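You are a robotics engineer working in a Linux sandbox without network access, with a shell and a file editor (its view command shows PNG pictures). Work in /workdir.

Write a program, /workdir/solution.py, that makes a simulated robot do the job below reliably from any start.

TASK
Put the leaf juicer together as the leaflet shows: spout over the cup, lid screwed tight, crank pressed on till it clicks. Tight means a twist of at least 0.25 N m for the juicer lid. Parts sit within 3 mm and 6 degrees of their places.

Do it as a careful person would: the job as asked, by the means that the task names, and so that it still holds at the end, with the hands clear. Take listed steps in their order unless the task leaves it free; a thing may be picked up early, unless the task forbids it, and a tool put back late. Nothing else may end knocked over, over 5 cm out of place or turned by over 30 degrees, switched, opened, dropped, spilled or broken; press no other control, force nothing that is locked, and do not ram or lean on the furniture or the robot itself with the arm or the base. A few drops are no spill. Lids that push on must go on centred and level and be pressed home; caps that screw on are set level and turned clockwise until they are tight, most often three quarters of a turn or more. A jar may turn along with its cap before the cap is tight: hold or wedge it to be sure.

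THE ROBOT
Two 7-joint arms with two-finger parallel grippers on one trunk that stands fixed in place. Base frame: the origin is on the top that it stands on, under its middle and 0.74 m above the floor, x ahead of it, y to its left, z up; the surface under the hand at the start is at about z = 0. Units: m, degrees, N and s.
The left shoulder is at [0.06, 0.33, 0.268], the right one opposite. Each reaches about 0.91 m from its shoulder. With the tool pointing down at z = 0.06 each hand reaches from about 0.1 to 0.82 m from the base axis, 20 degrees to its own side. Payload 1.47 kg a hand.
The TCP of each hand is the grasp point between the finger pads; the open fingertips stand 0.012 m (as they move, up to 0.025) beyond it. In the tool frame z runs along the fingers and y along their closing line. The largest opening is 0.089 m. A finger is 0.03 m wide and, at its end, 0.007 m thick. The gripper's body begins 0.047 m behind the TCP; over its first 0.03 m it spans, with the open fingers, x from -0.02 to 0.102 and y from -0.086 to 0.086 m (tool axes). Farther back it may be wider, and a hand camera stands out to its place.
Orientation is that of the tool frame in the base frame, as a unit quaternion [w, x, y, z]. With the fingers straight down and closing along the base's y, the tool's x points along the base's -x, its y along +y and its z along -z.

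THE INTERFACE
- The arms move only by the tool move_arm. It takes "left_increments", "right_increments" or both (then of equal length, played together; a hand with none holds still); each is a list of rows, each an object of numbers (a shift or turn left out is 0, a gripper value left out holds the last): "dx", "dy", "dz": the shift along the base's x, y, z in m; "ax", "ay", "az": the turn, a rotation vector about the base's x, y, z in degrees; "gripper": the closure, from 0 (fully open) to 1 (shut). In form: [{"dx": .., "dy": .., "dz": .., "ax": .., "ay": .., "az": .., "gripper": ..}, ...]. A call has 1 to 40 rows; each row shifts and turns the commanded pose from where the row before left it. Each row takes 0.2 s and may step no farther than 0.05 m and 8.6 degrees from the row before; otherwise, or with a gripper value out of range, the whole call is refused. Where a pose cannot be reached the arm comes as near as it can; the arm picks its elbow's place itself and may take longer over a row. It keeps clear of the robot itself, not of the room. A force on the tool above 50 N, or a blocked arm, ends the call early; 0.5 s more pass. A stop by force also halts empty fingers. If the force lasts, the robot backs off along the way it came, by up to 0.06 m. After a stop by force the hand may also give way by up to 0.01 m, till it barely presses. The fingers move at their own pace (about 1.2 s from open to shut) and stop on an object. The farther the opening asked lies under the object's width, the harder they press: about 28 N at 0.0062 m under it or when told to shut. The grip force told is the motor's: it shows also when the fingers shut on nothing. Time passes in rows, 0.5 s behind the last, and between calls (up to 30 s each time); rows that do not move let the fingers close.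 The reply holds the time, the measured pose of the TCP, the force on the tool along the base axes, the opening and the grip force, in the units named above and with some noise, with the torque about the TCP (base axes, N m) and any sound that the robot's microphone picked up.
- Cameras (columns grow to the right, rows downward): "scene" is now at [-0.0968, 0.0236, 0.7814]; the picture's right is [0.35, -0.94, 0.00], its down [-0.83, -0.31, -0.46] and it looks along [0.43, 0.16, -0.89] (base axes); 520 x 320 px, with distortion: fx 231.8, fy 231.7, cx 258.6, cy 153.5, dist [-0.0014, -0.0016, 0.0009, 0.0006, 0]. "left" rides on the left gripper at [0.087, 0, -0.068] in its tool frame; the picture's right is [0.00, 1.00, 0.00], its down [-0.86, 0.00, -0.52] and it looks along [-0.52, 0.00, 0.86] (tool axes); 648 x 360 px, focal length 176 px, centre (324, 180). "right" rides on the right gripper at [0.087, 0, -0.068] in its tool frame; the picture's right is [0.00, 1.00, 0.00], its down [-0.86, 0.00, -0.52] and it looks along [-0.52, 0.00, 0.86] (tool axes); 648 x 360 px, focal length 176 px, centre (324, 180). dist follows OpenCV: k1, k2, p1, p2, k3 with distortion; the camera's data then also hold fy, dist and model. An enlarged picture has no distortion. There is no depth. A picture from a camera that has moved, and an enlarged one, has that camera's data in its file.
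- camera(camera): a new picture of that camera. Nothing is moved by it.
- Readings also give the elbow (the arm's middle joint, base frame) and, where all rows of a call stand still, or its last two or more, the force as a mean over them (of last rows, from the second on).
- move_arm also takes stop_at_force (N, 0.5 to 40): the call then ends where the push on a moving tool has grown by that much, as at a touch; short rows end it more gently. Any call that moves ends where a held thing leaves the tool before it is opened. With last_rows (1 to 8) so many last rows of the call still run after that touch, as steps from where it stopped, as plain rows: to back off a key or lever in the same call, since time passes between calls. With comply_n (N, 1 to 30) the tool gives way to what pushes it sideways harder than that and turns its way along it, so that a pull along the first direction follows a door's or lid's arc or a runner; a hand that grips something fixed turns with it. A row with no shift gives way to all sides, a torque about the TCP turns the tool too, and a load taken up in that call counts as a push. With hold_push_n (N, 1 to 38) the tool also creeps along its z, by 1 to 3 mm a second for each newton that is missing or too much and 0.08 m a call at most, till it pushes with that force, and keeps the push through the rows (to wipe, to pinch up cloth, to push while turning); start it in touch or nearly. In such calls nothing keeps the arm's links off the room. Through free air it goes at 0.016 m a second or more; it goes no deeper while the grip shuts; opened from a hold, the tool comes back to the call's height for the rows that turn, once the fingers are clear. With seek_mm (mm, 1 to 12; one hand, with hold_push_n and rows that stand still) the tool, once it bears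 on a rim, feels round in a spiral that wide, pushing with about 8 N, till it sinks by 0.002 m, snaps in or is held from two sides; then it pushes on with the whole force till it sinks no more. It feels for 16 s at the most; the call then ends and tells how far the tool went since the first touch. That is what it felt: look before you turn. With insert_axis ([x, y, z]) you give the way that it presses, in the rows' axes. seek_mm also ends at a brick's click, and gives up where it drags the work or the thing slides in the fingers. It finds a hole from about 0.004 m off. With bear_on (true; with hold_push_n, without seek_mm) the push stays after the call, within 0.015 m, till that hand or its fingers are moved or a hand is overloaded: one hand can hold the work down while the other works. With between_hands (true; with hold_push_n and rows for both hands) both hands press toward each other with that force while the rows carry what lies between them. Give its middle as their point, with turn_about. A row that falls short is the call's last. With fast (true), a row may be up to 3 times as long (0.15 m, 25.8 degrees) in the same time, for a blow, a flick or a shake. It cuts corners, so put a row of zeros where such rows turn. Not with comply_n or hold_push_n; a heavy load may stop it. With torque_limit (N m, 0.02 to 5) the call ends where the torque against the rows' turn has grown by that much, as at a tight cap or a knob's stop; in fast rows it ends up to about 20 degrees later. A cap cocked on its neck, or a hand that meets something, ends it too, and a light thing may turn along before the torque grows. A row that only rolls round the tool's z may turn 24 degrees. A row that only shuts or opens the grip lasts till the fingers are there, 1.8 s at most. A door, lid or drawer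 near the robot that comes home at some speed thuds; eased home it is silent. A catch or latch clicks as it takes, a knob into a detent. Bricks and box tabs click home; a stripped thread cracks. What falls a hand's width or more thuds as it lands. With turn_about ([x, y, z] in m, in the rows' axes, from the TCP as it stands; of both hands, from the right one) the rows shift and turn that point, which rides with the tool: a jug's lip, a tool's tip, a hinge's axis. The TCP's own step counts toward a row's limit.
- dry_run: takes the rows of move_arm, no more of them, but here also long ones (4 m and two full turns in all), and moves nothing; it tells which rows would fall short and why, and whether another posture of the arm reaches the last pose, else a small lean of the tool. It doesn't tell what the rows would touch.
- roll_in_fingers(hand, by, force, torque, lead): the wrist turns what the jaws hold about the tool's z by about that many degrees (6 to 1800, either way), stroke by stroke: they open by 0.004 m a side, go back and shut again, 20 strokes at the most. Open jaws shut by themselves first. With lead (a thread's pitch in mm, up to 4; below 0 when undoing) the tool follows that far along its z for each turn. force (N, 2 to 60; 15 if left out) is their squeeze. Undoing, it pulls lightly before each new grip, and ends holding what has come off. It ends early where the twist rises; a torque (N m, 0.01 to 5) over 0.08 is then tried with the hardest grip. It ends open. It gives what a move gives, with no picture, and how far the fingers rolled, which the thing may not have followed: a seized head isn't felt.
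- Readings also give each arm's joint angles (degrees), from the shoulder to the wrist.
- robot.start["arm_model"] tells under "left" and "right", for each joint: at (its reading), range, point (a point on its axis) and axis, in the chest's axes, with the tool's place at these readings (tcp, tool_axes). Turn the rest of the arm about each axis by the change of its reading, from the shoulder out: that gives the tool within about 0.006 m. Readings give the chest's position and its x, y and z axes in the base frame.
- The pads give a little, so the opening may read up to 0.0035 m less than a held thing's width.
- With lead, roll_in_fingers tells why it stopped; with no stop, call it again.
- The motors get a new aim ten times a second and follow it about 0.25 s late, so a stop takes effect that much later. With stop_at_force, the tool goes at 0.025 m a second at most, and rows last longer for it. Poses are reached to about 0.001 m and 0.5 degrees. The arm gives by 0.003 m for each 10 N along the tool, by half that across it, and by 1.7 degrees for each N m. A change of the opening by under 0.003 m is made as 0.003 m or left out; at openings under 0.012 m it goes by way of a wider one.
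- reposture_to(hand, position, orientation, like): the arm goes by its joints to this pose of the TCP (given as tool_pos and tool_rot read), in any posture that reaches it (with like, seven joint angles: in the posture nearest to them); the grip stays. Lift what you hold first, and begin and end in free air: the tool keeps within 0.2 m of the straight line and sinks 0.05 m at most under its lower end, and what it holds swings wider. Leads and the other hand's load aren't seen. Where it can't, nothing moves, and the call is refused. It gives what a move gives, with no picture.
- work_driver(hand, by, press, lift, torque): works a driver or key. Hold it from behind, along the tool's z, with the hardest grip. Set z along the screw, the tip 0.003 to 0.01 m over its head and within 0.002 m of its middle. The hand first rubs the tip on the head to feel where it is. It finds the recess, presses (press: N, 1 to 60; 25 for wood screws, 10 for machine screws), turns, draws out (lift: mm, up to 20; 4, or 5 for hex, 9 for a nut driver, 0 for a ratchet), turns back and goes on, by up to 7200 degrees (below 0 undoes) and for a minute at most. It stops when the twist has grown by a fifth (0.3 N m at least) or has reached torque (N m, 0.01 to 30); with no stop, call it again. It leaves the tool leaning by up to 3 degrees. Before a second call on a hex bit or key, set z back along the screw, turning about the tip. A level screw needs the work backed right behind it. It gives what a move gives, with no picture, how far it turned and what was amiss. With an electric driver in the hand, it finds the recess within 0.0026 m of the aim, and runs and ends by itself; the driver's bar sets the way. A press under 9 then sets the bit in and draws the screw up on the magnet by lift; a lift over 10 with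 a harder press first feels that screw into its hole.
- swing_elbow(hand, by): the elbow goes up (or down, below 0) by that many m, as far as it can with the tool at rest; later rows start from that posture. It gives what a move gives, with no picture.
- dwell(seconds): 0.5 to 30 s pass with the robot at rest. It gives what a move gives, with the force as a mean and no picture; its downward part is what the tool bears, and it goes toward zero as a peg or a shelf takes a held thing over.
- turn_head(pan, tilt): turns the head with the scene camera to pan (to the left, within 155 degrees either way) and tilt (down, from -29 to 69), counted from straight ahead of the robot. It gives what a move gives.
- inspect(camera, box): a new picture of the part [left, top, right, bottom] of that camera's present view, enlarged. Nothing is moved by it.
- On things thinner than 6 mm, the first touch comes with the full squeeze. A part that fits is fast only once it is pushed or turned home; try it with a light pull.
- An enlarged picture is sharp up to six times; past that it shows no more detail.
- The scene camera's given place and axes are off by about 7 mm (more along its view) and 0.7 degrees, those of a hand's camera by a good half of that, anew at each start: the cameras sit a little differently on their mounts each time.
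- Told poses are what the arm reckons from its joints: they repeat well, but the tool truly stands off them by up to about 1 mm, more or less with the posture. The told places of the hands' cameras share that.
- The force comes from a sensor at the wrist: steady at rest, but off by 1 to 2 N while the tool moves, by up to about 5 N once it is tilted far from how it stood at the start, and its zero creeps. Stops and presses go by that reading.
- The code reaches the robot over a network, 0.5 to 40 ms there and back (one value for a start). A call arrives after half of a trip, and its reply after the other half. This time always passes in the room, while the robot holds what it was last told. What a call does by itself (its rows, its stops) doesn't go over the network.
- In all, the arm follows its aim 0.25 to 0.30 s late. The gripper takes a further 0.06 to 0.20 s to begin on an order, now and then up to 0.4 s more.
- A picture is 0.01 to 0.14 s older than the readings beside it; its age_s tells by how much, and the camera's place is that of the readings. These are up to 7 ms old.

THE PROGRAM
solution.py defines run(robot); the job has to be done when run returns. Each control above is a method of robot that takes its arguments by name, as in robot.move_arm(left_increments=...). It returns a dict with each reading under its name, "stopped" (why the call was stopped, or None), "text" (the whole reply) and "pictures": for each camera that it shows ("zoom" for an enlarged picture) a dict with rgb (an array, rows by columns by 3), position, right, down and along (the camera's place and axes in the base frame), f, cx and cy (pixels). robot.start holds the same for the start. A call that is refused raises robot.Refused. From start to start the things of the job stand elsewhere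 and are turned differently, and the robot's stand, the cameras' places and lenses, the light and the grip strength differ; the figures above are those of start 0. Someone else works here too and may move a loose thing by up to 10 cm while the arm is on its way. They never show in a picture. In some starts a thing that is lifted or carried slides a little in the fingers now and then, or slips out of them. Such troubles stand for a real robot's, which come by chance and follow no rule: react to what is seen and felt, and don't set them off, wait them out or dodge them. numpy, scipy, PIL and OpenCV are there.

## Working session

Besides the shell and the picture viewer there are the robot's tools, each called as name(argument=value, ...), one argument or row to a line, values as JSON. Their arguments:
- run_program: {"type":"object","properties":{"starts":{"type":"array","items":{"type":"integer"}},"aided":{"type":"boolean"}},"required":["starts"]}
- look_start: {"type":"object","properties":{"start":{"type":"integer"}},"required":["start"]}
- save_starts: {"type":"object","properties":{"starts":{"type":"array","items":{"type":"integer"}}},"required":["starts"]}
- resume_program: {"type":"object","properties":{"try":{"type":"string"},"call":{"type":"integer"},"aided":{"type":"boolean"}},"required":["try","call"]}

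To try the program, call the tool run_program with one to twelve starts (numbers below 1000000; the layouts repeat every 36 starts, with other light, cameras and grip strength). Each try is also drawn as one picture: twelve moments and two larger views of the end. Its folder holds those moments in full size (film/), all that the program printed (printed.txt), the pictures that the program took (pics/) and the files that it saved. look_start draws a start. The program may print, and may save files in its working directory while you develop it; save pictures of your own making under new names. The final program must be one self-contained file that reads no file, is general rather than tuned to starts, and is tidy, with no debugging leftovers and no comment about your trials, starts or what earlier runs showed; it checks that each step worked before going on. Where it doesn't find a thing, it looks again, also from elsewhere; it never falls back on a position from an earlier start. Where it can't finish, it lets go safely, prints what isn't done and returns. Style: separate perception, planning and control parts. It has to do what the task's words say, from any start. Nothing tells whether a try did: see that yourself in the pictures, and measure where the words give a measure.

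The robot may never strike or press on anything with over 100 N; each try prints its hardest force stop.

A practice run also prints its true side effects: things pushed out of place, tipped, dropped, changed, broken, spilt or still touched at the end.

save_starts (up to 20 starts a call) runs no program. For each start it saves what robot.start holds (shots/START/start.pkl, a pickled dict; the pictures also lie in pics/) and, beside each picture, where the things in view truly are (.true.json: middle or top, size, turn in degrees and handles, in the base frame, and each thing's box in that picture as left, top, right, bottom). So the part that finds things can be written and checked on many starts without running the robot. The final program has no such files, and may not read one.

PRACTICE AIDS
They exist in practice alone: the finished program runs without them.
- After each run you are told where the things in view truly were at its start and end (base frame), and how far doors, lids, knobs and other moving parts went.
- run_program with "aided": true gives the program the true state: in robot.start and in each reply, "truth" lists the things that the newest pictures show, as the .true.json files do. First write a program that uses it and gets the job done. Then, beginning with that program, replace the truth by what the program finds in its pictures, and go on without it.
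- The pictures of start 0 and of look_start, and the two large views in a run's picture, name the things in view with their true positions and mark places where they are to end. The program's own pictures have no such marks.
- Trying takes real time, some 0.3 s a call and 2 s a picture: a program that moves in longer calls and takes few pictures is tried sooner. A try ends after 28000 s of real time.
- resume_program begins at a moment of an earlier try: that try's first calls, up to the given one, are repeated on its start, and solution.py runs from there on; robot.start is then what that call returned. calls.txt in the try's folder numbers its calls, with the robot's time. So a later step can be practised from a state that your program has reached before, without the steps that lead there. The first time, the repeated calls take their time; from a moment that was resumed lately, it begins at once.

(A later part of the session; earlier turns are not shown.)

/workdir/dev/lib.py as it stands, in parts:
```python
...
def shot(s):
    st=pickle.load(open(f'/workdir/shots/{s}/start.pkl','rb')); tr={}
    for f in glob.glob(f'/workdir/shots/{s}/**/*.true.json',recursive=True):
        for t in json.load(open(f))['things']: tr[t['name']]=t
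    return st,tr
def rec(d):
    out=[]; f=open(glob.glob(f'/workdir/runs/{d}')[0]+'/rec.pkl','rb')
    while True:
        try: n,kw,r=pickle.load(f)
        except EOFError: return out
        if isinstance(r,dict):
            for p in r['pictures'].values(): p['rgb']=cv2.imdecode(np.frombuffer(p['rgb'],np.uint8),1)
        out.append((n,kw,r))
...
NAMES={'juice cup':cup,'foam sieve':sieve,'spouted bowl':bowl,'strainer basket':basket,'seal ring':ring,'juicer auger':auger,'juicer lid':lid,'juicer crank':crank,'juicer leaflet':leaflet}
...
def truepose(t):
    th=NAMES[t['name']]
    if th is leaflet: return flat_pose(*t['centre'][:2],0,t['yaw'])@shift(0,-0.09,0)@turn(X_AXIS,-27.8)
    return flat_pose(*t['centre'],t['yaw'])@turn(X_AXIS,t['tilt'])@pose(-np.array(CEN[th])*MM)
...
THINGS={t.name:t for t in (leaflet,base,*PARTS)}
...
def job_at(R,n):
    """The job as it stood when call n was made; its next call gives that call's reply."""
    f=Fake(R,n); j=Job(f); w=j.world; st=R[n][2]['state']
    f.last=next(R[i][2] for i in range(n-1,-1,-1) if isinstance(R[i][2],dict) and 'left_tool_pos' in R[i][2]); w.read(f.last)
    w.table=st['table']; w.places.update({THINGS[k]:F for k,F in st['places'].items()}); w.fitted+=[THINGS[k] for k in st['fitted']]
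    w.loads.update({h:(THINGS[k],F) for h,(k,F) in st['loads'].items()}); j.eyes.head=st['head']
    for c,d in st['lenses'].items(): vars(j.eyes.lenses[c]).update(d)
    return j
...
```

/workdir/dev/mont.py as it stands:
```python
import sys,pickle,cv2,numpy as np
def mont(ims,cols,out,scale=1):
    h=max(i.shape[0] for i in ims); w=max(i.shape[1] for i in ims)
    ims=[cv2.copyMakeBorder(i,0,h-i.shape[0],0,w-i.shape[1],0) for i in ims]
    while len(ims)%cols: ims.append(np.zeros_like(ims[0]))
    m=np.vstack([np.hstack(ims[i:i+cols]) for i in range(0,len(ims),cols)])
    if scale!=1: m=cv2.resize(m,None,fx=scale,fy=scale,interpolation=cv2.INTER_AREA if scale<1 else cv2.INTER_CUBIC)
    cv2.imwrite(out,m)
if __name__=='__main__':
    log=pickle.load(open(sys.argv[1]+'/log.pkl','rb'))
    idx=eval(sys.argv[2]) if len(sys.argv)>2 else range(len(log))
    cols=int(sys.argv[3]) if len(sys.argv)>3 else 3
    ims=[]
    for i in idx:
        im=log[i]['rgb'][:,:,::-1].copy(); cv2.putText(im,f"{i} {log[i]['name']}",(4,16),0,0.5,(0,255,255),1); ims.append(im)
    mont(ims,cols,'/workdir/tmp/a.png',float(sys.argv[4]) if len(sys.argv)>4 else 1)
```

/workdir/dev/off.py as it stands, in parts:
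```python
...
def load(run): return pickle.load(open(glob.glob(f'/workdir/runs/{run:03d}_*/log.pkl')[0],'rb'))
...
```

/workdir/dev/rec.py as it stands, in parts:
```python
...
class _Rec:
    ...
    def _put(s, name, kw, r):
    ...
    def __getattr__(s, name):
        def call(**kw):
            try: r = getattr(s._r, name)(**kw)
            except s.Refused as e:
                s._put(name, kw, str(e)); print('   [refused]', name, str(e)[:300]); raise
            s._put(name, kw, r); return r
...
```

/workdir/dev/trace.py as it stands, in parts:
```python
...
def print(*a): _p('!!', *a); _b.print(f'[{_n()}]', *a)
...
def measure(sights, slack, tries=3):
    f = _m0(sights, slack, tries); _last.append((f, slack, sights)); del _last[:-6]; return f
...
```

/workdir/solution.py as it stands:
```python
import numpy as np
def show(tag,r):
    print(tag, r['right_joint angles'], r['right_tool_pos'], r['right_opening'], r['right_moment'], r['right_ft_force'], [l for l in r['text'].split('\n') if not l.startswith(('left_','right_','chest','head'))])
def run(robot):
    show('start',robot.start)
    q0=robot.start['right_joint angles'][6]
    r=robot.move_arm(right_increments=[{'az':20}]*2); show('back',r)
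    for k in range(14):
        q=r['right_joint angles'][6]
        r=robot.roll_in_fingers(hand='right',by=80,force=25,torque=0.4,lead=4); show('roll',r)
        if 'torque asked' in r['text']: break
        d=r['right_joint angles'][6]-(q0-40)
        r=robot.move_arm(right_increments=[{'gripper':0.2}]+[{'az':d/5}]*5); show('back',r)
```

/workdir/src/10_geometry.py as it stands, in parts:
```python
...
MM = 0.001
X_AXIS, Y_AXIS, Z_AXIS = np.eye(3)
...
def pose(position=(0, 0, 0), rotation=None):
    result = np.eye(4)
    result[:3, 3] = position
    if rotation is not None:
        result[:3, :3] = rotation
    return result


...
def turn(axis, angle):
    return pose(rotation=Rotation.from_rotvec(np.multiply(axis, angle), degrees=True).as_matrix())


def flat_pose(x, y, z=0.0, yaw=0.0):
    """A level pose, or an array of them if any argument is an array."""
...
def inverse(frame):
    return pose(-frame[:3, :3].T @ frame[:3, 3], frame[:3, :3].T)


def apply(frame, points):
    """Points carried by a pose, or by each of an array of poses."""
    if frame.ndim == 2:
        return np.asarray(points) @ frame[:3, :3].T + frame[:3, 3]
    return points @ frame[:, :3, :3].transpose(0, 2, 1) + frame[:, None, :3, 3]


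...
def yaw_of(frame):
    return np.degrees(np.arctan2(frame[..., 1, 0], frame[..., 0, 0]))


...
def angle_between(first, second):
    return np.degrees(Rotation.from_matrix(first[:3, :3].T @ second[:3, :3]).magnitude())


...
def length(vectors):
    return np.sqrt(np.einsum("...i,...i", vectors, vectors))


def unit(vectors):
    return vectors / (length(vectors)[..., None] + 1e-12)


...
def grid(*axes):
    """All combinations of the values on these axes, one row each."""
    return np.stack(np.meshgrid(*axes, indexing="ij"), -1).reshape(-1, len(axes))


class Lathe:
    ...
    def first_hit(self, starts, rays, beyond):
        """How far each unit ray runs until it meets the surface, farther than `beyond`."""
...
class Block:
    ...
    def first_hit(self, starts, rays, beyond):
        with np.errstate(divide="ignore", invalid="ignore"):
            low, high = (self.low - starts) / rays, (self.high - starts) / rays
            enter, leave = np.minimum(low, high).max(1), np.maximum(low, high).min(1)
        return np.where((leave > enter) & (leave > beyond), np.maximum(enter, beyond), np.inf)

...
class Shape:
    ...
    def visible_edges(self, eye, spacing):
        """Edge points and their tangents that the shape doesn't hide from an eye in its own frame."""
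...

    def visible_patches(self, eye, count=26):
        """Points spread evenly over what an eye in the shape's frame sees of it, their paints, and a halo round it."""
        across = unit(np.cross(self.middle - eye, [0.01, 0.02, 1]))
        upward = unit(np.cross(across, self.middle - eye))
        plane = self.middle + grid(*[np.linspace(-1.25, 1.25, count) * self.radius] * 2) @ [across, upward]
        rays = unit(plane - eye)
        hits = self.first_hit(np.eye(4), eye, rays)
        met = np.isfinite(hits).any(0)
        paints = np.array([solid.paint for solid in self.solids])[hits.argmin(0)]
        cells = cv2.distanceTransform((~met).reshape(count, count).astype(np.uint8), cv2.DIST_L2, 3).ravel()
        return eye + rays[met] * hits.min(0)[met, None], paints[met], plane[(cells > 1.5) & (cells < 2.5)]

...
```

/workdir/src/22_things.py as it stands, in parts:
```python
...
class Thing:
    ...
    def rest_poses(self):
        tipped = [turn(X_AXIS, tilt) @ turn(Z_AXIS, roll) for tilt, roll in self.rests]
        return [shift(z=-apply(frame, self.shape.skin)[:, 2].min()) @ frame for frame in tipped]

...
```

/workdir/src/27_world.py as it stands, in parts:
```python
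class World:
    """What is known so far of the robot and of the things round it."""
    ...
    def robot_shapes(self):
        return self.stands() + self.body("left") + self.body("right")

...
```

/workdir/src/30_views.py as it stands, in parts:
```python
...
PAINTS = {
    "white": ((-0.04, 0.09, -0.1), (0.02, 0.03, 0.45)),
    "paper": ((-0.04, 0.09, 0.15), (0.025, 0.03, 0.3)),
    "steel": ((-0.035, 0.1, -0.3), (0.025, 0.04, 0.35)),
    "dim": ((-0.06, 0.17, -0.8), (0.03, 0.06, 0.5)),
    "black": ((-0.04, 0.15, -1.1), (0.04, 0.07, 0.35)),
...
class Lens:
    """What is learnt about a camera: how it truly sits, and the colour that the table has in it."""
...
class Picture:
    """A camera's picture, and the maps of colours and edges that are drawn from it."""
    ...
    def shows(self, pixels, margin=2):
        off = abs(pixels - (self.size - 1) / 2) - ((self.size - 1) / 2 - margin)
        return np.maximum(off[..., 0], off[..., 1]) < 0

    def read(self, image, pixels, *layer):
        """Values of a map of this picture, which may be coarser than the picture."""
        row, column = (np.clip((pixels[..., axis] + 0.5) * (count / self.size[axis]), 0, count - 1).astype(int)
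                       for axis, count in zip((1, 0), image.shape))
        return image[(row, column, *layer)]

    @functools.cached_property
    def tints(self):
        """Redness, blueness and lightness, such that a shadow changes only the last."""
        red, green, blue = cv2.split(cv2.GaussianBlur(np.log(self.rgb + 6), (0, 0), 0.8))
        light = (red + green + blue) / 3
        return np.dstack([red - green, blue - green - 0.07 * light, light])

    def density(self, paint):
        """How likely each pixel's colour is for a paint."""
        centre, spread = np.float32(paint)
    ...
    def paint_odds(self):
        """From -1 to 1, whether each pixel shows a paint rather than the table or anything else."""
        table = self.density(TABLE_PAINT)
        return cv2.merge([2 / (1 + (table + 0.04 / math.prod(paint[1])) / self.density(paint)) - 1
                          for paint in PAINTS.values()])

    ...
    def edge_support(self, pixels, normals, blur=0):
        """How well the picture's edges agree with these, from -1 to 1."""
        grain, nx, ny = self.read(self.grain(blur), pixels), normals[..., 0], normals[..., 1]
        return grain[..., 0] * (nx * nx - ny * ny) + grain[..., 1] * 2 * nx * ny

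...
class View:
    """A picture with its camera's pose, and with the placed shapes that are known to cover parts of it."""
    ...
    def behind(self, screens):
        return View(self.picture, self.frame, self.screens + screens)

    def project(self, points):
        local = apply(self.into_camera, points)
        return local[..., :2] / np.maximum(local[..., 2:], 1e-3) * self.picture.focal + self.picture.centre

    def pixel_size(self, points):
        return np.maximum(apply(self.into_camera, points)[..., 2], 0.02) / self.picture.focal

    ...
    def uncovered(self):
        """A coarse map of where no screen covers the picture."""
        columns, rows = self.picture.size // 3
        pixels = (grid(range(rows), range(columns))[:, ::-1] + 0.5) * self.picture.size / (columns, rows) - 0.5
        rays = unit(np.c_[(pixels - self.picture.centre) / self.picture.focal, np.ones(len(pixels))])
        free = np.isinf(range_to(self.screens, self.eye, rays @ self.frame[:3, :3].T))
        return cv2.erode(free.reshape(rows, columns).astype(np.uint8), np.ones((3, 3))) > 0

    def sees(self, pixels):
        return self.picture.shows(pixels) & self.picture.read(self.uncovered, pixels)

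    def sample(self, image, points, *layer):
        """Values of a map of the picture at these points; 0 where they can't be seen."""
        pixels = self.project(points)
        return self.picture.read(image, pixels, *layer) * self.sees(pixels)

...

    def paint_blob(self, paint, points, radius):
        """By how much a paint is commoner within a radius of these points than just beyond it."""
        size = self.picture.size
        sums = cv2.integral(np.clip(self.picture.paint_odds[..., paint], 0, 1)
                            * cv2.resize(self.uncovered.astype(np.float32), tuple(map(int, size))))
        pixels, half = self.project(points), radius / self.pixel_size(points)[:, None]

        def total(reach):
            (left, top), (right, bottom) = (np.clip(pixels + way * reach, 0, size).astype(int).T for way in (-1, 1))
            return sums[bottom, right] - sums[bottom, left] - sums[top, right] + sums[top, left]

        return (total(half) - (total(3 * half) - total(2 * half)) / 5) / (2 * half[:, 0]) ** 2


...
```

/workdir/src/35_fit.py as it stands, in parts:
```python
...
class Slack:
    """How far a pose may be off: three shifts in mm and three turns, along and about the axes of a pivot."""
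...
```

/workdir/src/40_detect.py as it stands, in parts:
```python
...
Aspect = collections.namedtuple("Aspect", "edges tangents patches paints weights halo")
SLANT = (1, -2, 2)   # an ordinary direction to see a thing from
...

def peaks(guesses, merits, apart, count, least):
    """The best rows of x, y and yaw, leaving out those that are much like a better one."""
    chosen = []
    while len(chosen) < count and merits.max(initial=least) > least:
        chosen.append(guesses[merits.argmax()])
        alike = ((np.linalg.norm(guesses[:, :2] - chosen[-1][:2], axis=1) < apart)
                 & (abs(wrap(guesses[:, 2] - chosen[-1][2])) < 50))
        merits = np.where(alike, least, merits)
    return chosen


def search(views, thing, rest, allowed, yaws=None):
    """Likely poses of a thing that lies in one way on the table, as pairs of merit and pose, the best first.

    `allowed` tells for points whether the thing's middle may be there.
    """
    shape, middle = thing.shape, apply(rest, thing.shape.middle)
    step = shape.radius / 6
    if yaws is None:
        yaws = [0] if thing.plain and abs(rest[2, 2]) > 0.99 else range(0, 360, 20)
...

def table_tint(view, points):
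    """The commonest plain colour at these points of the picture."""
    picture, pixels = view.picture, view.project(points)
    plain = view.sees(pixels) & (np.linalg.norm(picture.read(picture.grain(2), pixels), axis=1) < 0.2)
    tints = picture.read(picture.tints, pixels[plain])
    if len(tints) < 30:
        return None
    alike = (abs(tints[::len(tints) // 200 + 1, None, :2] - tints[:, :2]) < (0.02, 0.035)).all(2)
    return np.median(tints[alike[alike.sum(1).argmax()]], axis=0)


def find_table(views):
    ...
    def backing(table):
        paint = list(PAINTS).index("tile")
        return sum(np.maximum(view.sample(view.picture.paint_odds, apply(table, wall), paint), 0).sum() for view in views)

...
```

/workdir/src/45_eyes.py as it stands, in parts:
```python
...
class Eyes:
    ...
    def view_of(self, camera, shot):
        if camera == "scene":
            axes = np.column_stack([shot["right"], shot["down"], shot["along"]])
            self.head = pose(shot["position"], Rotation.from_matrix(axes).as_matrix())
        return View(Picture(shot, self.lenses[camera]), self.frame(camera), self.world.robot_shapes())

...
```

resume_program(
  try="020_start16",
  call=356,
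)

```text
start 16: the program ran to its end; ended at 539 s after 20 calls; force stops 0; side effects: none; picture: runs/021_start16/film.png
truly, at the start (base frame, m): juice cup middle [0.386, 0.291, 0.026], turned 29.0 degrees; foam sieve middle [0.184, -0.07, 0.012], turned 128.0 degrees; spouted bowl middle [0.155, 0.465, 0.035], turned -164.0 degrees; strainer basket middle [0.186, 0.552, 0.031], turned -35.0 degrees; seal ring middle [0.036, 0.577, 0.005], turned 73.0 degrees; juicer auger middle [0.272, 0.383, 0.053], turned 6.0 degrees; juicer lid middle [0.053, 0.169, 0.022], turned 140.0 degrees; juicer crank middle [0.271, 0.076, 0.011], turned 13.0 degrees; juicer leaflet middle [0.57, 0.211, 0.133], turned -98.0 degrees
truly, at the end (base frame, m): juice cup middle [0.188, 0.209, 0.038], turned -101.0 degrees; foam sieve middle [0.188, 0.209, 0.062], turned 132.0 degrees; spouted bowl middle [0.189, 0.259, 0.113], turned -90.0 degrees; strainer basket middle [0.189, 0.275, 0.127], turned -156.0 degrees; seal ring middle [0.189, 0.275, 0.153], turned -5.0 degrees; juicer auger middle [0.189, 0.275, 0.152], turned -123.0 degrees; juicer lid middle [0.189, 0.275, 0.157], turned 93.0 degrees; juicer crank middle [0.271, 0.076, 0.011], turned 13.0 degrees; juicer leaflet middle [0.57, 0.211, 0.133], turned -98.0 degrees
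 allow a turn about the tool's z of: [140.0, -10.0]"]
roll [76.2, 31.9, 2.3, 83.3, -1.0, 64.7, 118.7] [0.1882, 0.2754, 0.1669] 0.0744 [0.0, 0.08, 0.0] [0.5, 0.0, 0.1] ['clock: 478.4', 'fingers rolled: 80.0', 'strokes: 2']
back [66.0, 33.0, 16.2, 82.7, -9.6, 65.8, 43.8] [0.1874, 0.2751, 0.1675] 0.0712 [-0.05, 0.03, 0.0] [0.1, 0.3, 0.1] ['clock: 480.1', "right joints allow a turn about the tool's z of: [140.0, -10.0]"]
roll [75.9, 31.9, 2.9, 83.3, -1.5, 64.8, 119.3] [0.1876, 0.2752, 0.1664] 0.0739 [0.04, 0.01, 0.0] [0.0, -0.3, 0.2] ['clock: 487.7', 'fingers rolled: 80.0', 'strokes: 2']
back [65.6, 32.9, 16.8, 83.1, -10.3, 65.5, 43.6] [0.188, 0.275, 0.167] 0.0712 [0.04, 0.05, -0.01] [0.3, -0.3, 0.1] ['clock: 489.5', "right joints allow a turn about the tool's z of: [130.0, -10.0]"]
roll [75.4, 32.2, 3.5, 82.8, -2.1, 65.3, 119.0] [0.1879, 0.275, 0.1661] 0.0739 [0.04, 0.02, -0.01] [0.1, -0.3, 0.4] ['clock: 496.8', 'fingers rolled: 80.0', 'strokes: 2']
back [65.2, 32.9, 17.4, 83.4, -10.8, 65.1, 43.7] [0.1872, 0.2752, 0.1659] 0.0712 [-0.04, 0.0, 0.0] [0.0, 0.2, -0.1] ['clock: 498.5', "right joints allow a turn about the tool's z of: [140.0, -10.0]"]
roll [75.3, 31.9, 3.9, 83.8, -2.8, 64.2, 119.5] [0.1874, 0.2749, 0.1646] 0.0744 [0.02, 0.04, 0.0] [0.2, -0.2, 0.0] ['clock: 505.8', 'fingers rolled: 80.0', 'strokes: 2']
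back [64.5, 32.8, 18.0, 83.8, -10.8, 64.8, 43.3] [0.1879, 0.2746, 0.1651] 0.0712 [0.0, 0.03, -0.01] [0.1, -0.1, 0.3] ['clock: 507.6', "right joints allow a turn about the tool's z of: [140.0, 0.0]"]
roll [74.5, 31.7, 4.7, 84.1, -2.6, 64.0, 118.3] [0.1878, 0.2745, 0.1646] 0.0739 [0.0, 0.12, 0.0] [0.8, 0.0, 0.1] ['clock: 514.9', 'fingers rolled: 80.0', 'strokes: 2']
back [64.2, 33.1, 18.4, 83.5, -10.8, 65.0, 43.7] [0.1878, 0.2745, 0.1641] 0.0707 [0.06, 0.0, 0.0] [0.0, -0.5, -0.1] ['clock: 516.6', "right joints allow a turn about the tool's z of: [140.0, -10.0]"]
roll [74.2, 32.2, 4.9, 83.3, -2.6, 64.6, 118.9] [0.188, 0.2752, 0.1638] 0.0739 [-0.04, 0.03, 0.0] [0.2, 0.2, 0.5] ['clock: 524.0', 'fingers rolled: 80.0', 'strokes: 2']
back [64.0, 33.5, 18.7, 83.2, -11.3, 65.3, 43.6] [0.1887, 0.2751, 0.1632] 0.0712 [0.0, 0.09, -0.01] [0.6, 0.0, 0.1] ['clock: 525.8', "right joints allow a turn about the tool's z of: [130.0, 0.0]"]
roll [65.8, 33.3, 16.4, 82.8, -9.9, 65.6, 56.2] [0.1877, 0.2753, 0.164] 0.0744 [0.04, -0.06, 0.0] [-0.4, -0.4, 0.1] ['clock: 538.5', 'fingers rolled: 10.0', 'strokes: 2', 'stopped: the twist at the wrist rose to the torque asked for']
```

```bash
cd /workdir && cp -r src backup/src_v2 && python3 - <<'E'
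def sub(f,a,b,n=1):
    s=open(f).read(); assert s.count(a)==n,(f,a,s.count(a)); open(f,'w').write(s.replace(a,b))
def between(f,a,b,new):
    s=open(f).read(); i=s.index(a); k=s.index(b,i) if b else len(s); open(f,'w').write(s[:i]+new+s[k:])

between('src/10_geometry.py','    def visible_patches(','    @functools.cached_property\n    def skin','''    def sketch(self, eye, count):
        """A small picture of the shape from an eye in its own frame.

        For each cell: a point, which is on the shape if that shows there, its paint, and how many cells away it shows.
        """
        across = unit(np.cross(self.middle - eye, [0.01, 0.02, 1]))
        upward = unit(np.cross(across, self.middle - eye))
        points = self.middle + grid(*[np.linspace(-1.25, 1.25, count) * self.radius] * 2) @ [across, upward]
        rays = unit(points - eye)
        hits = self.first_hit(np.eye(4), eye, rays)
        met = np.isfinite(hits).any(0)
        points[met] = eye + rays[met] * hits.min(0)[met, None]
        away = cv2.distanceTransform((~met).reshape(count, count).astype(np.uint8), cv2.DIST_L2, 3).ravel()
        return points, np.array([solid.paint for solid in self.solids])[hits.argmin(0)], away

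''')
between('src/30_views.py','    "white": (','    "pine"','''    "white": ((-0.042, 0.092, -0.2), (0.017, 0.032, 0.5)),
    "paper": ((-0.04, 0.09, 0.15), (0.025, 0.03, 0.3)),
    "steel": ((-0.035, 0.09, -0.25), (0.027, 0.042, 0.4)),
    "dim": ((-0.072, 0.19, -0.85), (0.025, 0.055, 0.5)),
    "black": ((-0.052, 0.17, -1.1), (0.035, 0.065, 0.35)),
    "glass": ((-0.09, 0.078, -0.05), (0.024, 0.027, 0.22)),
    "tile": ((-0.14, 0.06, -0.1), (0.025, 0.03, 0.35)),
    "brown": ((0.15, 0.05, -1.1), (0.065, 0.06, 0.4)),
    "red": ((0.8, 0.06, -0.75), (0.3, 0.07, 0.45)),
    "orange": ((0.51, -0.5, -0.6), (0.11, 0.22, 0.4)),
    "lime": ((-0.48, -0.59, -0.5), (0.11, 0.17, 0.45)),
''')
between('src/30_views.py','    def paint_blob(','        pixels, half =','''    def paint_blob(self, paints, points, radius):
        """By how much some paints are commoner within a radius of these points than just beyond it."""
        size = self.picture.size
        sums = cv2.integral(np.clip(self.picture.paint_odds[..., paints].max(2), 0, 1)
                            * cv2.resize(self.uncovered.astype(np.float32), tuple(map(int, size))))
''')
between('src/40_detect.py','@functools.cache\ndef aspect','def peaks','''def paint_numbers(names):
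    return np.array([list(PAINTS).index(name) for name in names], int)


@functools.cache
def paints_of(shape):
    return paint_numbers({solid.paint for solid in shape.solids} & set(PAINTS))


@functools.cache
def aspect(shape, direction):
    """What a shape shows toward a direction. Paints that cover little of it weigh more for their area."""
    eye = shape.middle + max(0.35, 3 * shape.radius) * unit(np.array(direction))
    points, paints, away = shape.sketch(eye, 26)
    painted = (away == 0) & [paint in PAINTS for paint in paints]
    paints = paint_numbers(paints[painted])
    weights = (np.bincount(paints)[paints] / max(len(paints), 1)) ** -0.5
    return Aspect(*shape.visible_edges(eye, shape.radius / 6), points[painted], paints, weights,
                  points[(away > 1.5) & (away < 2.5)])


def likeness(view, shape, frames, blur=None):
    """For each pose, a quick guess at how much of the colours and, given a blur, the edges the shape explains."""
    eyes = ((view.eye - frames[:, :3, 3])[:, None] @ frames[:, :3, :3])[:, 0]
    codes = np.rint(3 * unit(eyes - shape.middle)).astype(int)
    _, firsts, groups = np.unique(codes @ [49, 7, 1], return_index=True, return_inverse=True)
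    usual, odds, result = aspect(shape, SLANT), view.picture.paint_odds, np.zeros(len(frames))
    for group, first in enumerate(firsts):
        look, chosen = aspect(shape, tuple(codes[first])), frames[groups == group]
        merit = view.sample(odds, apply(chosen, look.patches), look.paints) @ look.weights / usual.weights.sum()
        spilt = view.sample(odds, apply(chosen, look.halo), np.bincount(usual.paints).argmax())
        merit -= np.maximum(spilt, 0).sum(1) / len(usual.halo)
        if blur is not None:
            points = apply(chosen, look.edges)
            pixels, normals = view.normals(points, look.tangents @ chosen[:, :3, :3].transpose(0, 2, 1))
            support = (view.picture.edge_support(pixels, normals, blur) - 0.2) * view.sees(pixels)
            merit = 0.5 * merit + 0.8 * support.sum(1) / len(usual.edges)
        result[groups == group] = merit
    return result


def overlap(view, shape, frame):
    """How well a placed shape and the patch of its paints in the picture cover each other, from 0 to 1."""
    points, paints, away = shape.sketch(apply(inverse(frame), view.eye), 50)
    pixels = view.project(apply(frame, points))
    chances, seen = (view.picture.read(view.picture.paint_odds, pixels) + 1) / 2, view.sees(pixels)
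    inside, outside = seen & (away == 0), seen & (away > 1) & (away < 10)
    any_own = chances[:, paints_of(shape)].max(1)
    found = (chances[inside, paint_numbers(paints[inside])] + any_own[inside]).sum() / 2
    return found / (inside.sum() + np.maximum(2 * any_own[outside] - 1, 0).sum() + 1)


''')
between('src/40_detect.py','def search(','def table_tint','''def spots_round(centres, reach, step):
    """Level grids of points within reach of some centres."""
    offsets = grid(*[np.arange(-reach, reach + MM, step)] * 2, [0])
    return (np.reshape(centres, (-1, 1, 3)) + offsets[length(offsets) < reach]).reshape(-1, 3)


def search(views, thing, rest, spots, step, yaws=None):
    """Likely poses of a thing that lies in one way on the table, as pairs of merit and pose, the best first.

    Its middle is tried over spots that are a step apart.
    """
    shape, middle = thing.shape, apply(rest, thing.shape.middle)
    if not len(spots):
        return []
    if yaws is None:
        yaws = [0] if thing.plain and abs(rest[2, 2]) > 0.99 else range(0, 360, 15)

    def frames(guesses):
        x, y, yaw = np.transpose(guesses)
        if len(yaws) == 1:
            yaw = np.degrees(np.arctan2(views[0].eye[1] - y, views[0].eye[0] - x))
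        return flat_pose(x, y, 0, yaw) @ pose(-middle * (1, 1, 0)) @ rest

    def merits(guesses, fineness=None):
        size = np.median([view.pixel_size(np.r_[guesses[0, :2], middle[2]]) for view in views])
        return sum(likeness(view, shape, frames(guesses), fineness and min(8, round(0.5 * fineness / size)))
                   for view in views)

    guesses = np.c_[np.repeat(spots[:, :2], len(yaws), 0), np.tile(yaws, len(spots))]
    guesses = guesses[np.argsort(-merits(guesses))[:400]]
    nudges = grid(*[np.linspace(-0.7, 0.7, 5) * step] * 2, np.linspace(-9, 9, 5) if len(yaws) > 1 else [0])
    found = []
    for guess in peaks(guesses, merits(guesses, step), shape.radius / 2, 4, -0.1):
        near = merits(guess + nudges, step / 3)
        found.append((near.max(), frames(guess + nudges[[near.argmax()]])[0]))
    return sorted(found, key=lambda pair: -pair[0])


def search_step(shape):
    return max(shape.radius / 11, 5 * MM)


def sightings(view, thing, rests, free_points):
    """Where a thing may have its middle by a camera's whole view, the likeliest first."""
    shape, found = thing.shape, []
    for rest in rests:
        points = free_points * (1, 1, 0) + apply(rest, shape.middle) * (0, 0, 1)
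        centres = peaks(points, view.paint_blob(paints_of(shape), points, 0.6 * shape.radius), 1.2 * shape.radius, 5, 0.04)
        step = 1.3 * search_step(shape)
        found += search([view], thing, rest, spots_round(centres, 0.55 * shape.radius, step), step)
    return [apply(frame, shape.middle) for merit, frame in sorted(found, key=lambda pair: -pair[0]) if merit > 0.15]


Sighting = collections.namedtuple("Sighting", "score thing frame")


def explanations(view, middle, rests, height_slack):
    """What may lie near a point, by a close view, the best first. `rests` tells how each thing may lie."""
    guesses = []
    for thing, ways in rests.items():
        step = search_step(thing.shape)
        spots = spots_round(middle, 0.03, step)
        if view.sample(view.picture.paint_odds, spots[:, None], paints_of(thing.shape)).clip(0).max(1).mean() > 0.03:
            found = [pair for rest in ways for pair in search([view], thing, rest, spots, step)]
            guesses += [(merit, thing, frame) for merit, frame in sorted(found, key=lambda pair: -pair[0])[:3 + len(ways)]]
    found = []
    for merit, thing, frame in guesses:
        if merit > max(0.05, 0.5 * max(guess[0] for guess in guesses)):
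            fit = measure([(view, thing.shape)], Slack(frame, (2, 2, height_slack), (0.3, 0.3, 5)), 2)
            if fit.in_view > 0.5:
                score = (fit.agreement + overlap(view, thing.shape, fit.frame)) / 2
                found.append(Sighting(score, thing, laid_like(fit.frame, frame)))
    return sorted(found, key=lambda sighting: -sighting.score)


def laid_like(measured, resting):
    """A measured pose, given the height and tilt of a pose that rests on the table."""
    twist = yaw_of(measured @ inverse(resting))
    return flat_pose(*measured[:2, 3], resting[2, 3], twist) @ pose(rotation=resting[:3, :3])


''')
sub('src/40_detect.py','''        paint = list(PAINTS).index("tile")
        return sum(np.maximum(view.sample(view.picture.paint_odds, apply(table, wall), paint), 0).sum() for view in views)''','''        return sum(view.sample(view.picture.paint_odds, apply(table, wall), paint_numbers(["tile"])).clip(0).sum()
                   for view in views)''')
E
cat > tmp/idset.py <<'E'
# collect the confirm zooms of recorded runs with the truth
exec(open('/workdir/dev/lib.py').read())
import re
out=[]
for d in sorted(glob.glob('runs/019_*')+glob.glob('runs/020_*')):
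    d=d[5:]; s=int(d.split('start')[1]); R=rec(d); st,tr=shot(s); tp={NAMES[k].name:truepose(t) for k,t in tr.items() if k in NAMES and 'leaflet' not in k}
    j=None; seen=set(); gone=set()
    for l in open(f'runs/{d}/trace.txt'):
        m=re.match(r'\[(\d+)\] +load (seal ring|\w+)',l) or re.match(r'\[(\d+)\] !! Trouble: the (seal ring|\w+) slipped',l)
        if m: gone.add(m[2])
        m=re.match(r'\[(\d+)\] confirm (\w+) (seal ring|\w+) (True|False) \[([^\]]*)\]( yaw (\S+) tilt (\S+))?',l)
        if not m: continue
        n=int(m[1]); p=np.array(m[5].split(),float)*MM; th=THINGS[m[3]]
        if m[6]: p=apply(flat_pose(*p,float(m[7]))@turn(X_AXIS,float(m[8])),th.shape.middle)
        key=(m[2],tuple(np.round(p/0.03)),tuple(np.round(R[n][2]['pictures']['zoom']['position'],2)))
        if key in seen: continue
        seen.add(key)
        if j is None: j=job_at(R,n)
        w=j.world; S=R[n][2]['state']; w.read(next(R[i][2] for i in range(n-1,-1,-1) if isinstance(R[i][2],dict) and 'left_tool_pos' in R[i][2]))
        for cc,dd in S['lenses'].items(): vars(j.eyes.lenses[cc]).update(dd)
        v=j.eyes.view_of(m[2],R[n][2]['pictures']['zoom'])
        out.append(dict(run=d,n=n,cam=m[2],middle=p,asked=m[3],said=m[4],shot={**R[n][2]['pictures']['zoom'],'rgb':cv2.imencode('.png',R[n][2]['pictures']['zoom']['rgb'])[1]},frame=v.frame,tint=j.eyes.lenses[m[2]].table_tint.copy(),
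            reply={k:x for k,x in next(R[i][2] for i in range(n-1,-1,-1) if isinstance(R[i][2],dict) and 'left_tool_pos' in R[i][2]).items() if k not in('pictures','state')},state=S,truth={k:F for k,F in tp.items() if k not in gone},start=s,gone=set(gone)))
pickle.dump(out,open('tmp/idset.pkl','wb')); print(len(out))
E
python3 tmp/idset.py
```

```text
Traceback (most recent call last):
  File "/workdir/tmp/idset.py", line 15, in <module>
    key=(m[2],tuple(np.round(p/0.03)),tuple(np.round(R[n][2]['pictures']['zoom']['position'],2)))
                                                     ~~~~~~~~~~~~~~~~~~~^^^^^^^^
KeyError: 'zoom'
```

```bash
cd /workdir && sed -i "s/R=rec(d); st,tr=shot(s); tp={NAMES\[k\].name/R=[x for x in rec(d) if isinstance(x[2],dict)]; st,tr=shot(s); tp={NAMES[k].name/" tmp/idset.py && python3 tmp/idset.py && python3 - <<'E'
s=open('/workdir/dev/rec.py').read()
s=s.replace("s._put(name, kw, str(e)); print(","s._put(name, kw, str(e)); _J['n'] = _n() + 1; print(")
open('/workdir/dev/rec.py','w').write(s)
E
cat > tmp/idtest.py <<'E'
exec(open('/workdir/dev/lib.py').read())
from multiprocessing import Pool
D=pickle.load(open('tmp/idset.pkl','rb')); W={}
def setup(d):
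    if d['start'] not in W: W[d['start']]=World(shot(d['start'])[0])
    w=W[d['start']]; w.read(d['reply']); L=Lens(); L.table_tint=d['tint']
    v=View(Picture({**d['shot'],'rgb':cv2.imdecode(d['shot']['rgb'],1)},L),d['frame'],w.robot_shapes())
    oth=[(THINGS[k].shape,F) for k,F in d['state']['places'].items() if k in('base','leaflet') or k in d['state']['fitted'] or np.linalg.norm(apply(F,THINGS[k].shape.middle)[:2]-d['middle'][:2])>0.045]
    return v.behind(oth)
def one(i):
    d=D[i]; v=setup(d); t=time.process_time()
    ex=explanations(v,d['middle'],{p:p.rest_poses[:p.usual] for p in PARTS if p.name not in d['state']['fitted']},7 if d['cam']=='scene' else 0.7)
    near=[(k,F) for k,F in d['truth'].items() if np.linalg.norm(apply(F,THINGS[k].shape.middle)[:2]-d['middle'][:2])<(0.05 if d['cam']=='scene' else 0.03)]
    return i,[(e.score,e.thing.name,e.frame) for e in ex],near,time.process_time()-t
if __name__=='__main__':
    idx=[i for i,d in enumerate(D) if d['asked']!='base']
    with Pool(2) as p: out=p.map(one,idx,8)
    pickle.dump(out,open('tmp/idout.pkl','wb'))
E
cat > tmp/idrep.py <<'E'
exec(open('/workdir/dev/lib.py').read())
D=pickle.load(open('tmp/idset.pkl','rb')); out=pickle.load(open('tmp/idout.pkl','rb'))
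G=collections.defaultdict(list); neg=[]
for i,ex,near,t in out:
    d=D[i]; tag=f"{i} {d['run']} {d['n']} {d['cam']}"
    if near:
        k,F=near[0]; th=THINGS[k]
        ok=ex and ex[0][1]==k; yerr=angle_between(ex[0][2],F) if ok and not th.plain else 0
        second=max([e[0] for e in ex if e[1]!=k]+[0])
        if ok: G[k].append((ex[0][0],ex[0][0]-second,yerr))
        if not ok or ex[0][0]<0.55 or yerr>5: print(tag,'TRUE',k,f'yerr {yerr:.0f}',[(round(float(e[0]),2),e[1]) for e in ex[:3]])
    elif ex: neg.append((round(float(ex[0][0]),2),tag,ex[0][1],'gone' if ex[0][1] in d['gone'] else ''))
for k,v in G.items(): v=np.array(v); print(k,len(v),'score',np.quantile(v[:,0],[0,.1,.5]),'margin',np.quantile(v[:,1],[0,.1,.5]))
print('time',np.mean([o[3] for o in out]))
for x in sorted(neg,reverse=True):
    if not x[3] and x[0]>0.35: print(x)
E
time python3 tmp/idtest.py && python3 tmp/idrep.py
```

```text
456
26 019_start1 39 right TRUE cup yerr 0 []
37 019_start3 37 right TRUE lid yerr 0 []
54 019_start4 33 scene TRUE bowl yerr 38 [(0.78, 'bowl'), (0.75, 'bowl'), (0.73, 'bowl')]
161 019_start8 34 scene TRUE bowl yerr 31 [(0.83, 'bowl'), (0.72, 'bowl'), (0.71, 'bowl')]
190 020_start10 39 left TRUE bowl yerr 21 [(0.75, 'bowl'), (0.71, 'bowl'), (0.71, 'bowl')]
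239 020_start12 98 left TRUE bowl yerr 18 [(0.8, 'bowl'), (0.72, 'bowl'), (0.68, 'bowl')]
240 020_start12 103 left TRUE bowl yerr 13 [(0.81, 'bowl'), (0.78, 'bowl'), (0.73, 'bowl')]
241 020_start12 104 left TRUE bowl yerr 71 [(0.76, 'bowl'), (0.76, 'bowl'), (0.75, 'bowl')]
248 020_start12 244 left TRUE bowl yerr 21 [(0.77, 'bowl'), (0.7, 'bowl'), (0.67, 'bowl')]
249 020_start12 249 left TRUE bowl yerr 22 [(0.82, 'bowl'), (0.8, 'bowl'), (0.74, 'bowl')]
353 020_start17 33 scene TRUE bowl yerr 29 [(0.76, 'bowl'), (0.67, 'bowl'), (0.66, 'bowl')]
362 020_start17 121 right TRUE lid yerr 17 [(0.82, 'lid'), (0.8, 'lid'), (0.78, 'lid')]
375 020_start18 35 left TRUE auger yerr 0 []
383 020_start18 125 left TRUE bowl yerr 24 [(0.72, 'bowl'), (0.69, 'bowl'), (0.67, 'bowl')]
431 020_start20 116 left TRUE bowl yerr 13 [(0.74, 'bowl'), (0.68, 'bowl'), (0.67, 'bowl')]
lid 35 score [0.65 0.76 0.83] margin [0.65 0.76 0.83]
sieve 44 score [0.59 0.75 0.79] margin [0.59 0.75 0.79]
seal ring 34 score [0.65 0.86 0.9 ] margin [0.65 0.86 0.9 ]
auger 43 score [0.7  0.72 0.8 ] margin [0.7  0.72 0.8 ]
bowl 59 score [0.65 0.73 0.8 ] margin [0.09 0.2  0.3 ]
cup 39 score [0.62 0.68 0.72] margin [0.11 0.65 0.72]
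basket 31 score [0.63 0.73 0.81] margin [0.63 0.73 0.81]
crank 41 score [0.59 0.64 0.7 ] margin [0.59 0.64 0.7 ]
time 0.3827884863563216
(0.86, '191 020_start10 44 left', 'basket', '')
(0.84, '266 020_start13 42 left', 'basket', '')
(0.84, '142 019_start7 167 left', 'basket', '')
(0.81, '143 019_start7 172 left', 'basket', '')
(0.8, '217 020_start11 98 right', 'sieve', '')
(0.79, '274 020_start13 233 left', 'basket', '')
(0.79, '196 020_start10 185 left', 'basket', '')
(0.78, '301 020_start14 355 left', 'crank', '')
(0.78, '273 020_start13 198 right', 'bowl', '')
(0.75, '446 020_start9 124 right', 'bowl', '')
(0.75, '403 020_start19 43 left', 'sieve', '')
(0.75, '218 020_start11 104 right', 'sieve', '')
(0.74, '272 020_start13 192 left', 'bowl', '')
(0.72, '302 020_start14 361 right', 'crank', '')
(0.69, '405 020_start19 95 right', 'sieve', '')
(0.66, '238 020_start12 85 right', 'bowl', '')
(0.63, '117 019_start6 401 left', 'crank', '')
(0.61, '146 019_start7 210 right', 'crank', '')
(0.52, '24 019_start1 37 left', 'crank', '')
(0.51, '168 019_start8 70 right', 'basket', '')
(0.5, '114 019_start6 369 left', 'crank', '')
(0.46, '95 019_start6 36 scene', 'crank', '')
(0.46, '180 019_start8 160 left', 'bowl', '')
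(0.46, '111 019_start6 333 left', 'crank', '')
(0.46, '108 019_start6 322 left', 'crank', '')
(0.45, '167 019_start8 69 right', 'bowl', '')
(0.44, '250 020_start12 250 left', 'bowl', '')
(0.44, '109 019_start6 323 left', 'crank', '')
(0.43, '176 019_start8 119 right', 'crank', '')
(0.43, '171 019_start8 94 right', 'bowl', '')
(0.42, '247 020_start12 235 right', 'crank', '')
(0.42, '22 019_start1 35 scene', 'basket', '')
(0.41, '169 019_start8 83 right', 'crank', '')
(0.41, '110 019_start6 332 left', 'crank', '')
(0.4, '36 019_start3 36 scene', 'crank', '')
(0.4, '184 020_start10 32 scene', 'cup', '')
(0.39, '334 020_start16 34 scene', 'cup', '')
(0.39, '333 020_start16 33 scene', 'bowl', '')
(0.39, '175 019_start8 110 right', 'crank', '')
(0.38, '186 020_start10 35 scene', 'crank', '')
(0.37, '254 020_start12 292 left', 'cup', '')
(0.37, '23 019_start1 36 scene', 'crank', '')
real	1m25.974s
user	2m44.877s
sys	0m4.662s
```

```bash
cd /workdir; ls; wc -l src/*.py; cat dev/build.sh; ls runs | tail -30
```

```text
backup
dev
pics
runs
shots
solution.py
src
start0
tmp
   315 src/10_geometry.py
   102 src/20_models.py
    91 src/22_things.py
    78 src/25_arm.py
    54 src/27_world.py
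   186 src/30_views.py
    68 src/35_fit.py
   187 src/40_detect.py
   164 src/45_eyes.py
   209 src/50_routes.py
   203 src/55_grasps.py
   119 src/60_control.py
   385 src/70_job.py
  2161 total
#!/bin/sh
# build.sh [final]
cd /workdir
if [ "$1" = final ]; then cat src/*.py > solution.py; else cat src/*.py dev/trace.py dev/rec.py > solution.py; fi
python3 -c "import ast;ast.parse(open('/workdir/solution.py').read())"; wc -l solution.py
016_start43
016_start44
016_start45
016_start46
016_start47
017_start7
018_start2
018_start27
018_start7
019_start0
019_start1
019_start3
019_start4
019_start5
019_start6
019_start7
019_start8
020_start10
020_start11
020_start12
020_start13
020_start14
020_start15
020_start16
020_start17
020_start18
020_start19
020_start20
020_start9
021_start16
```

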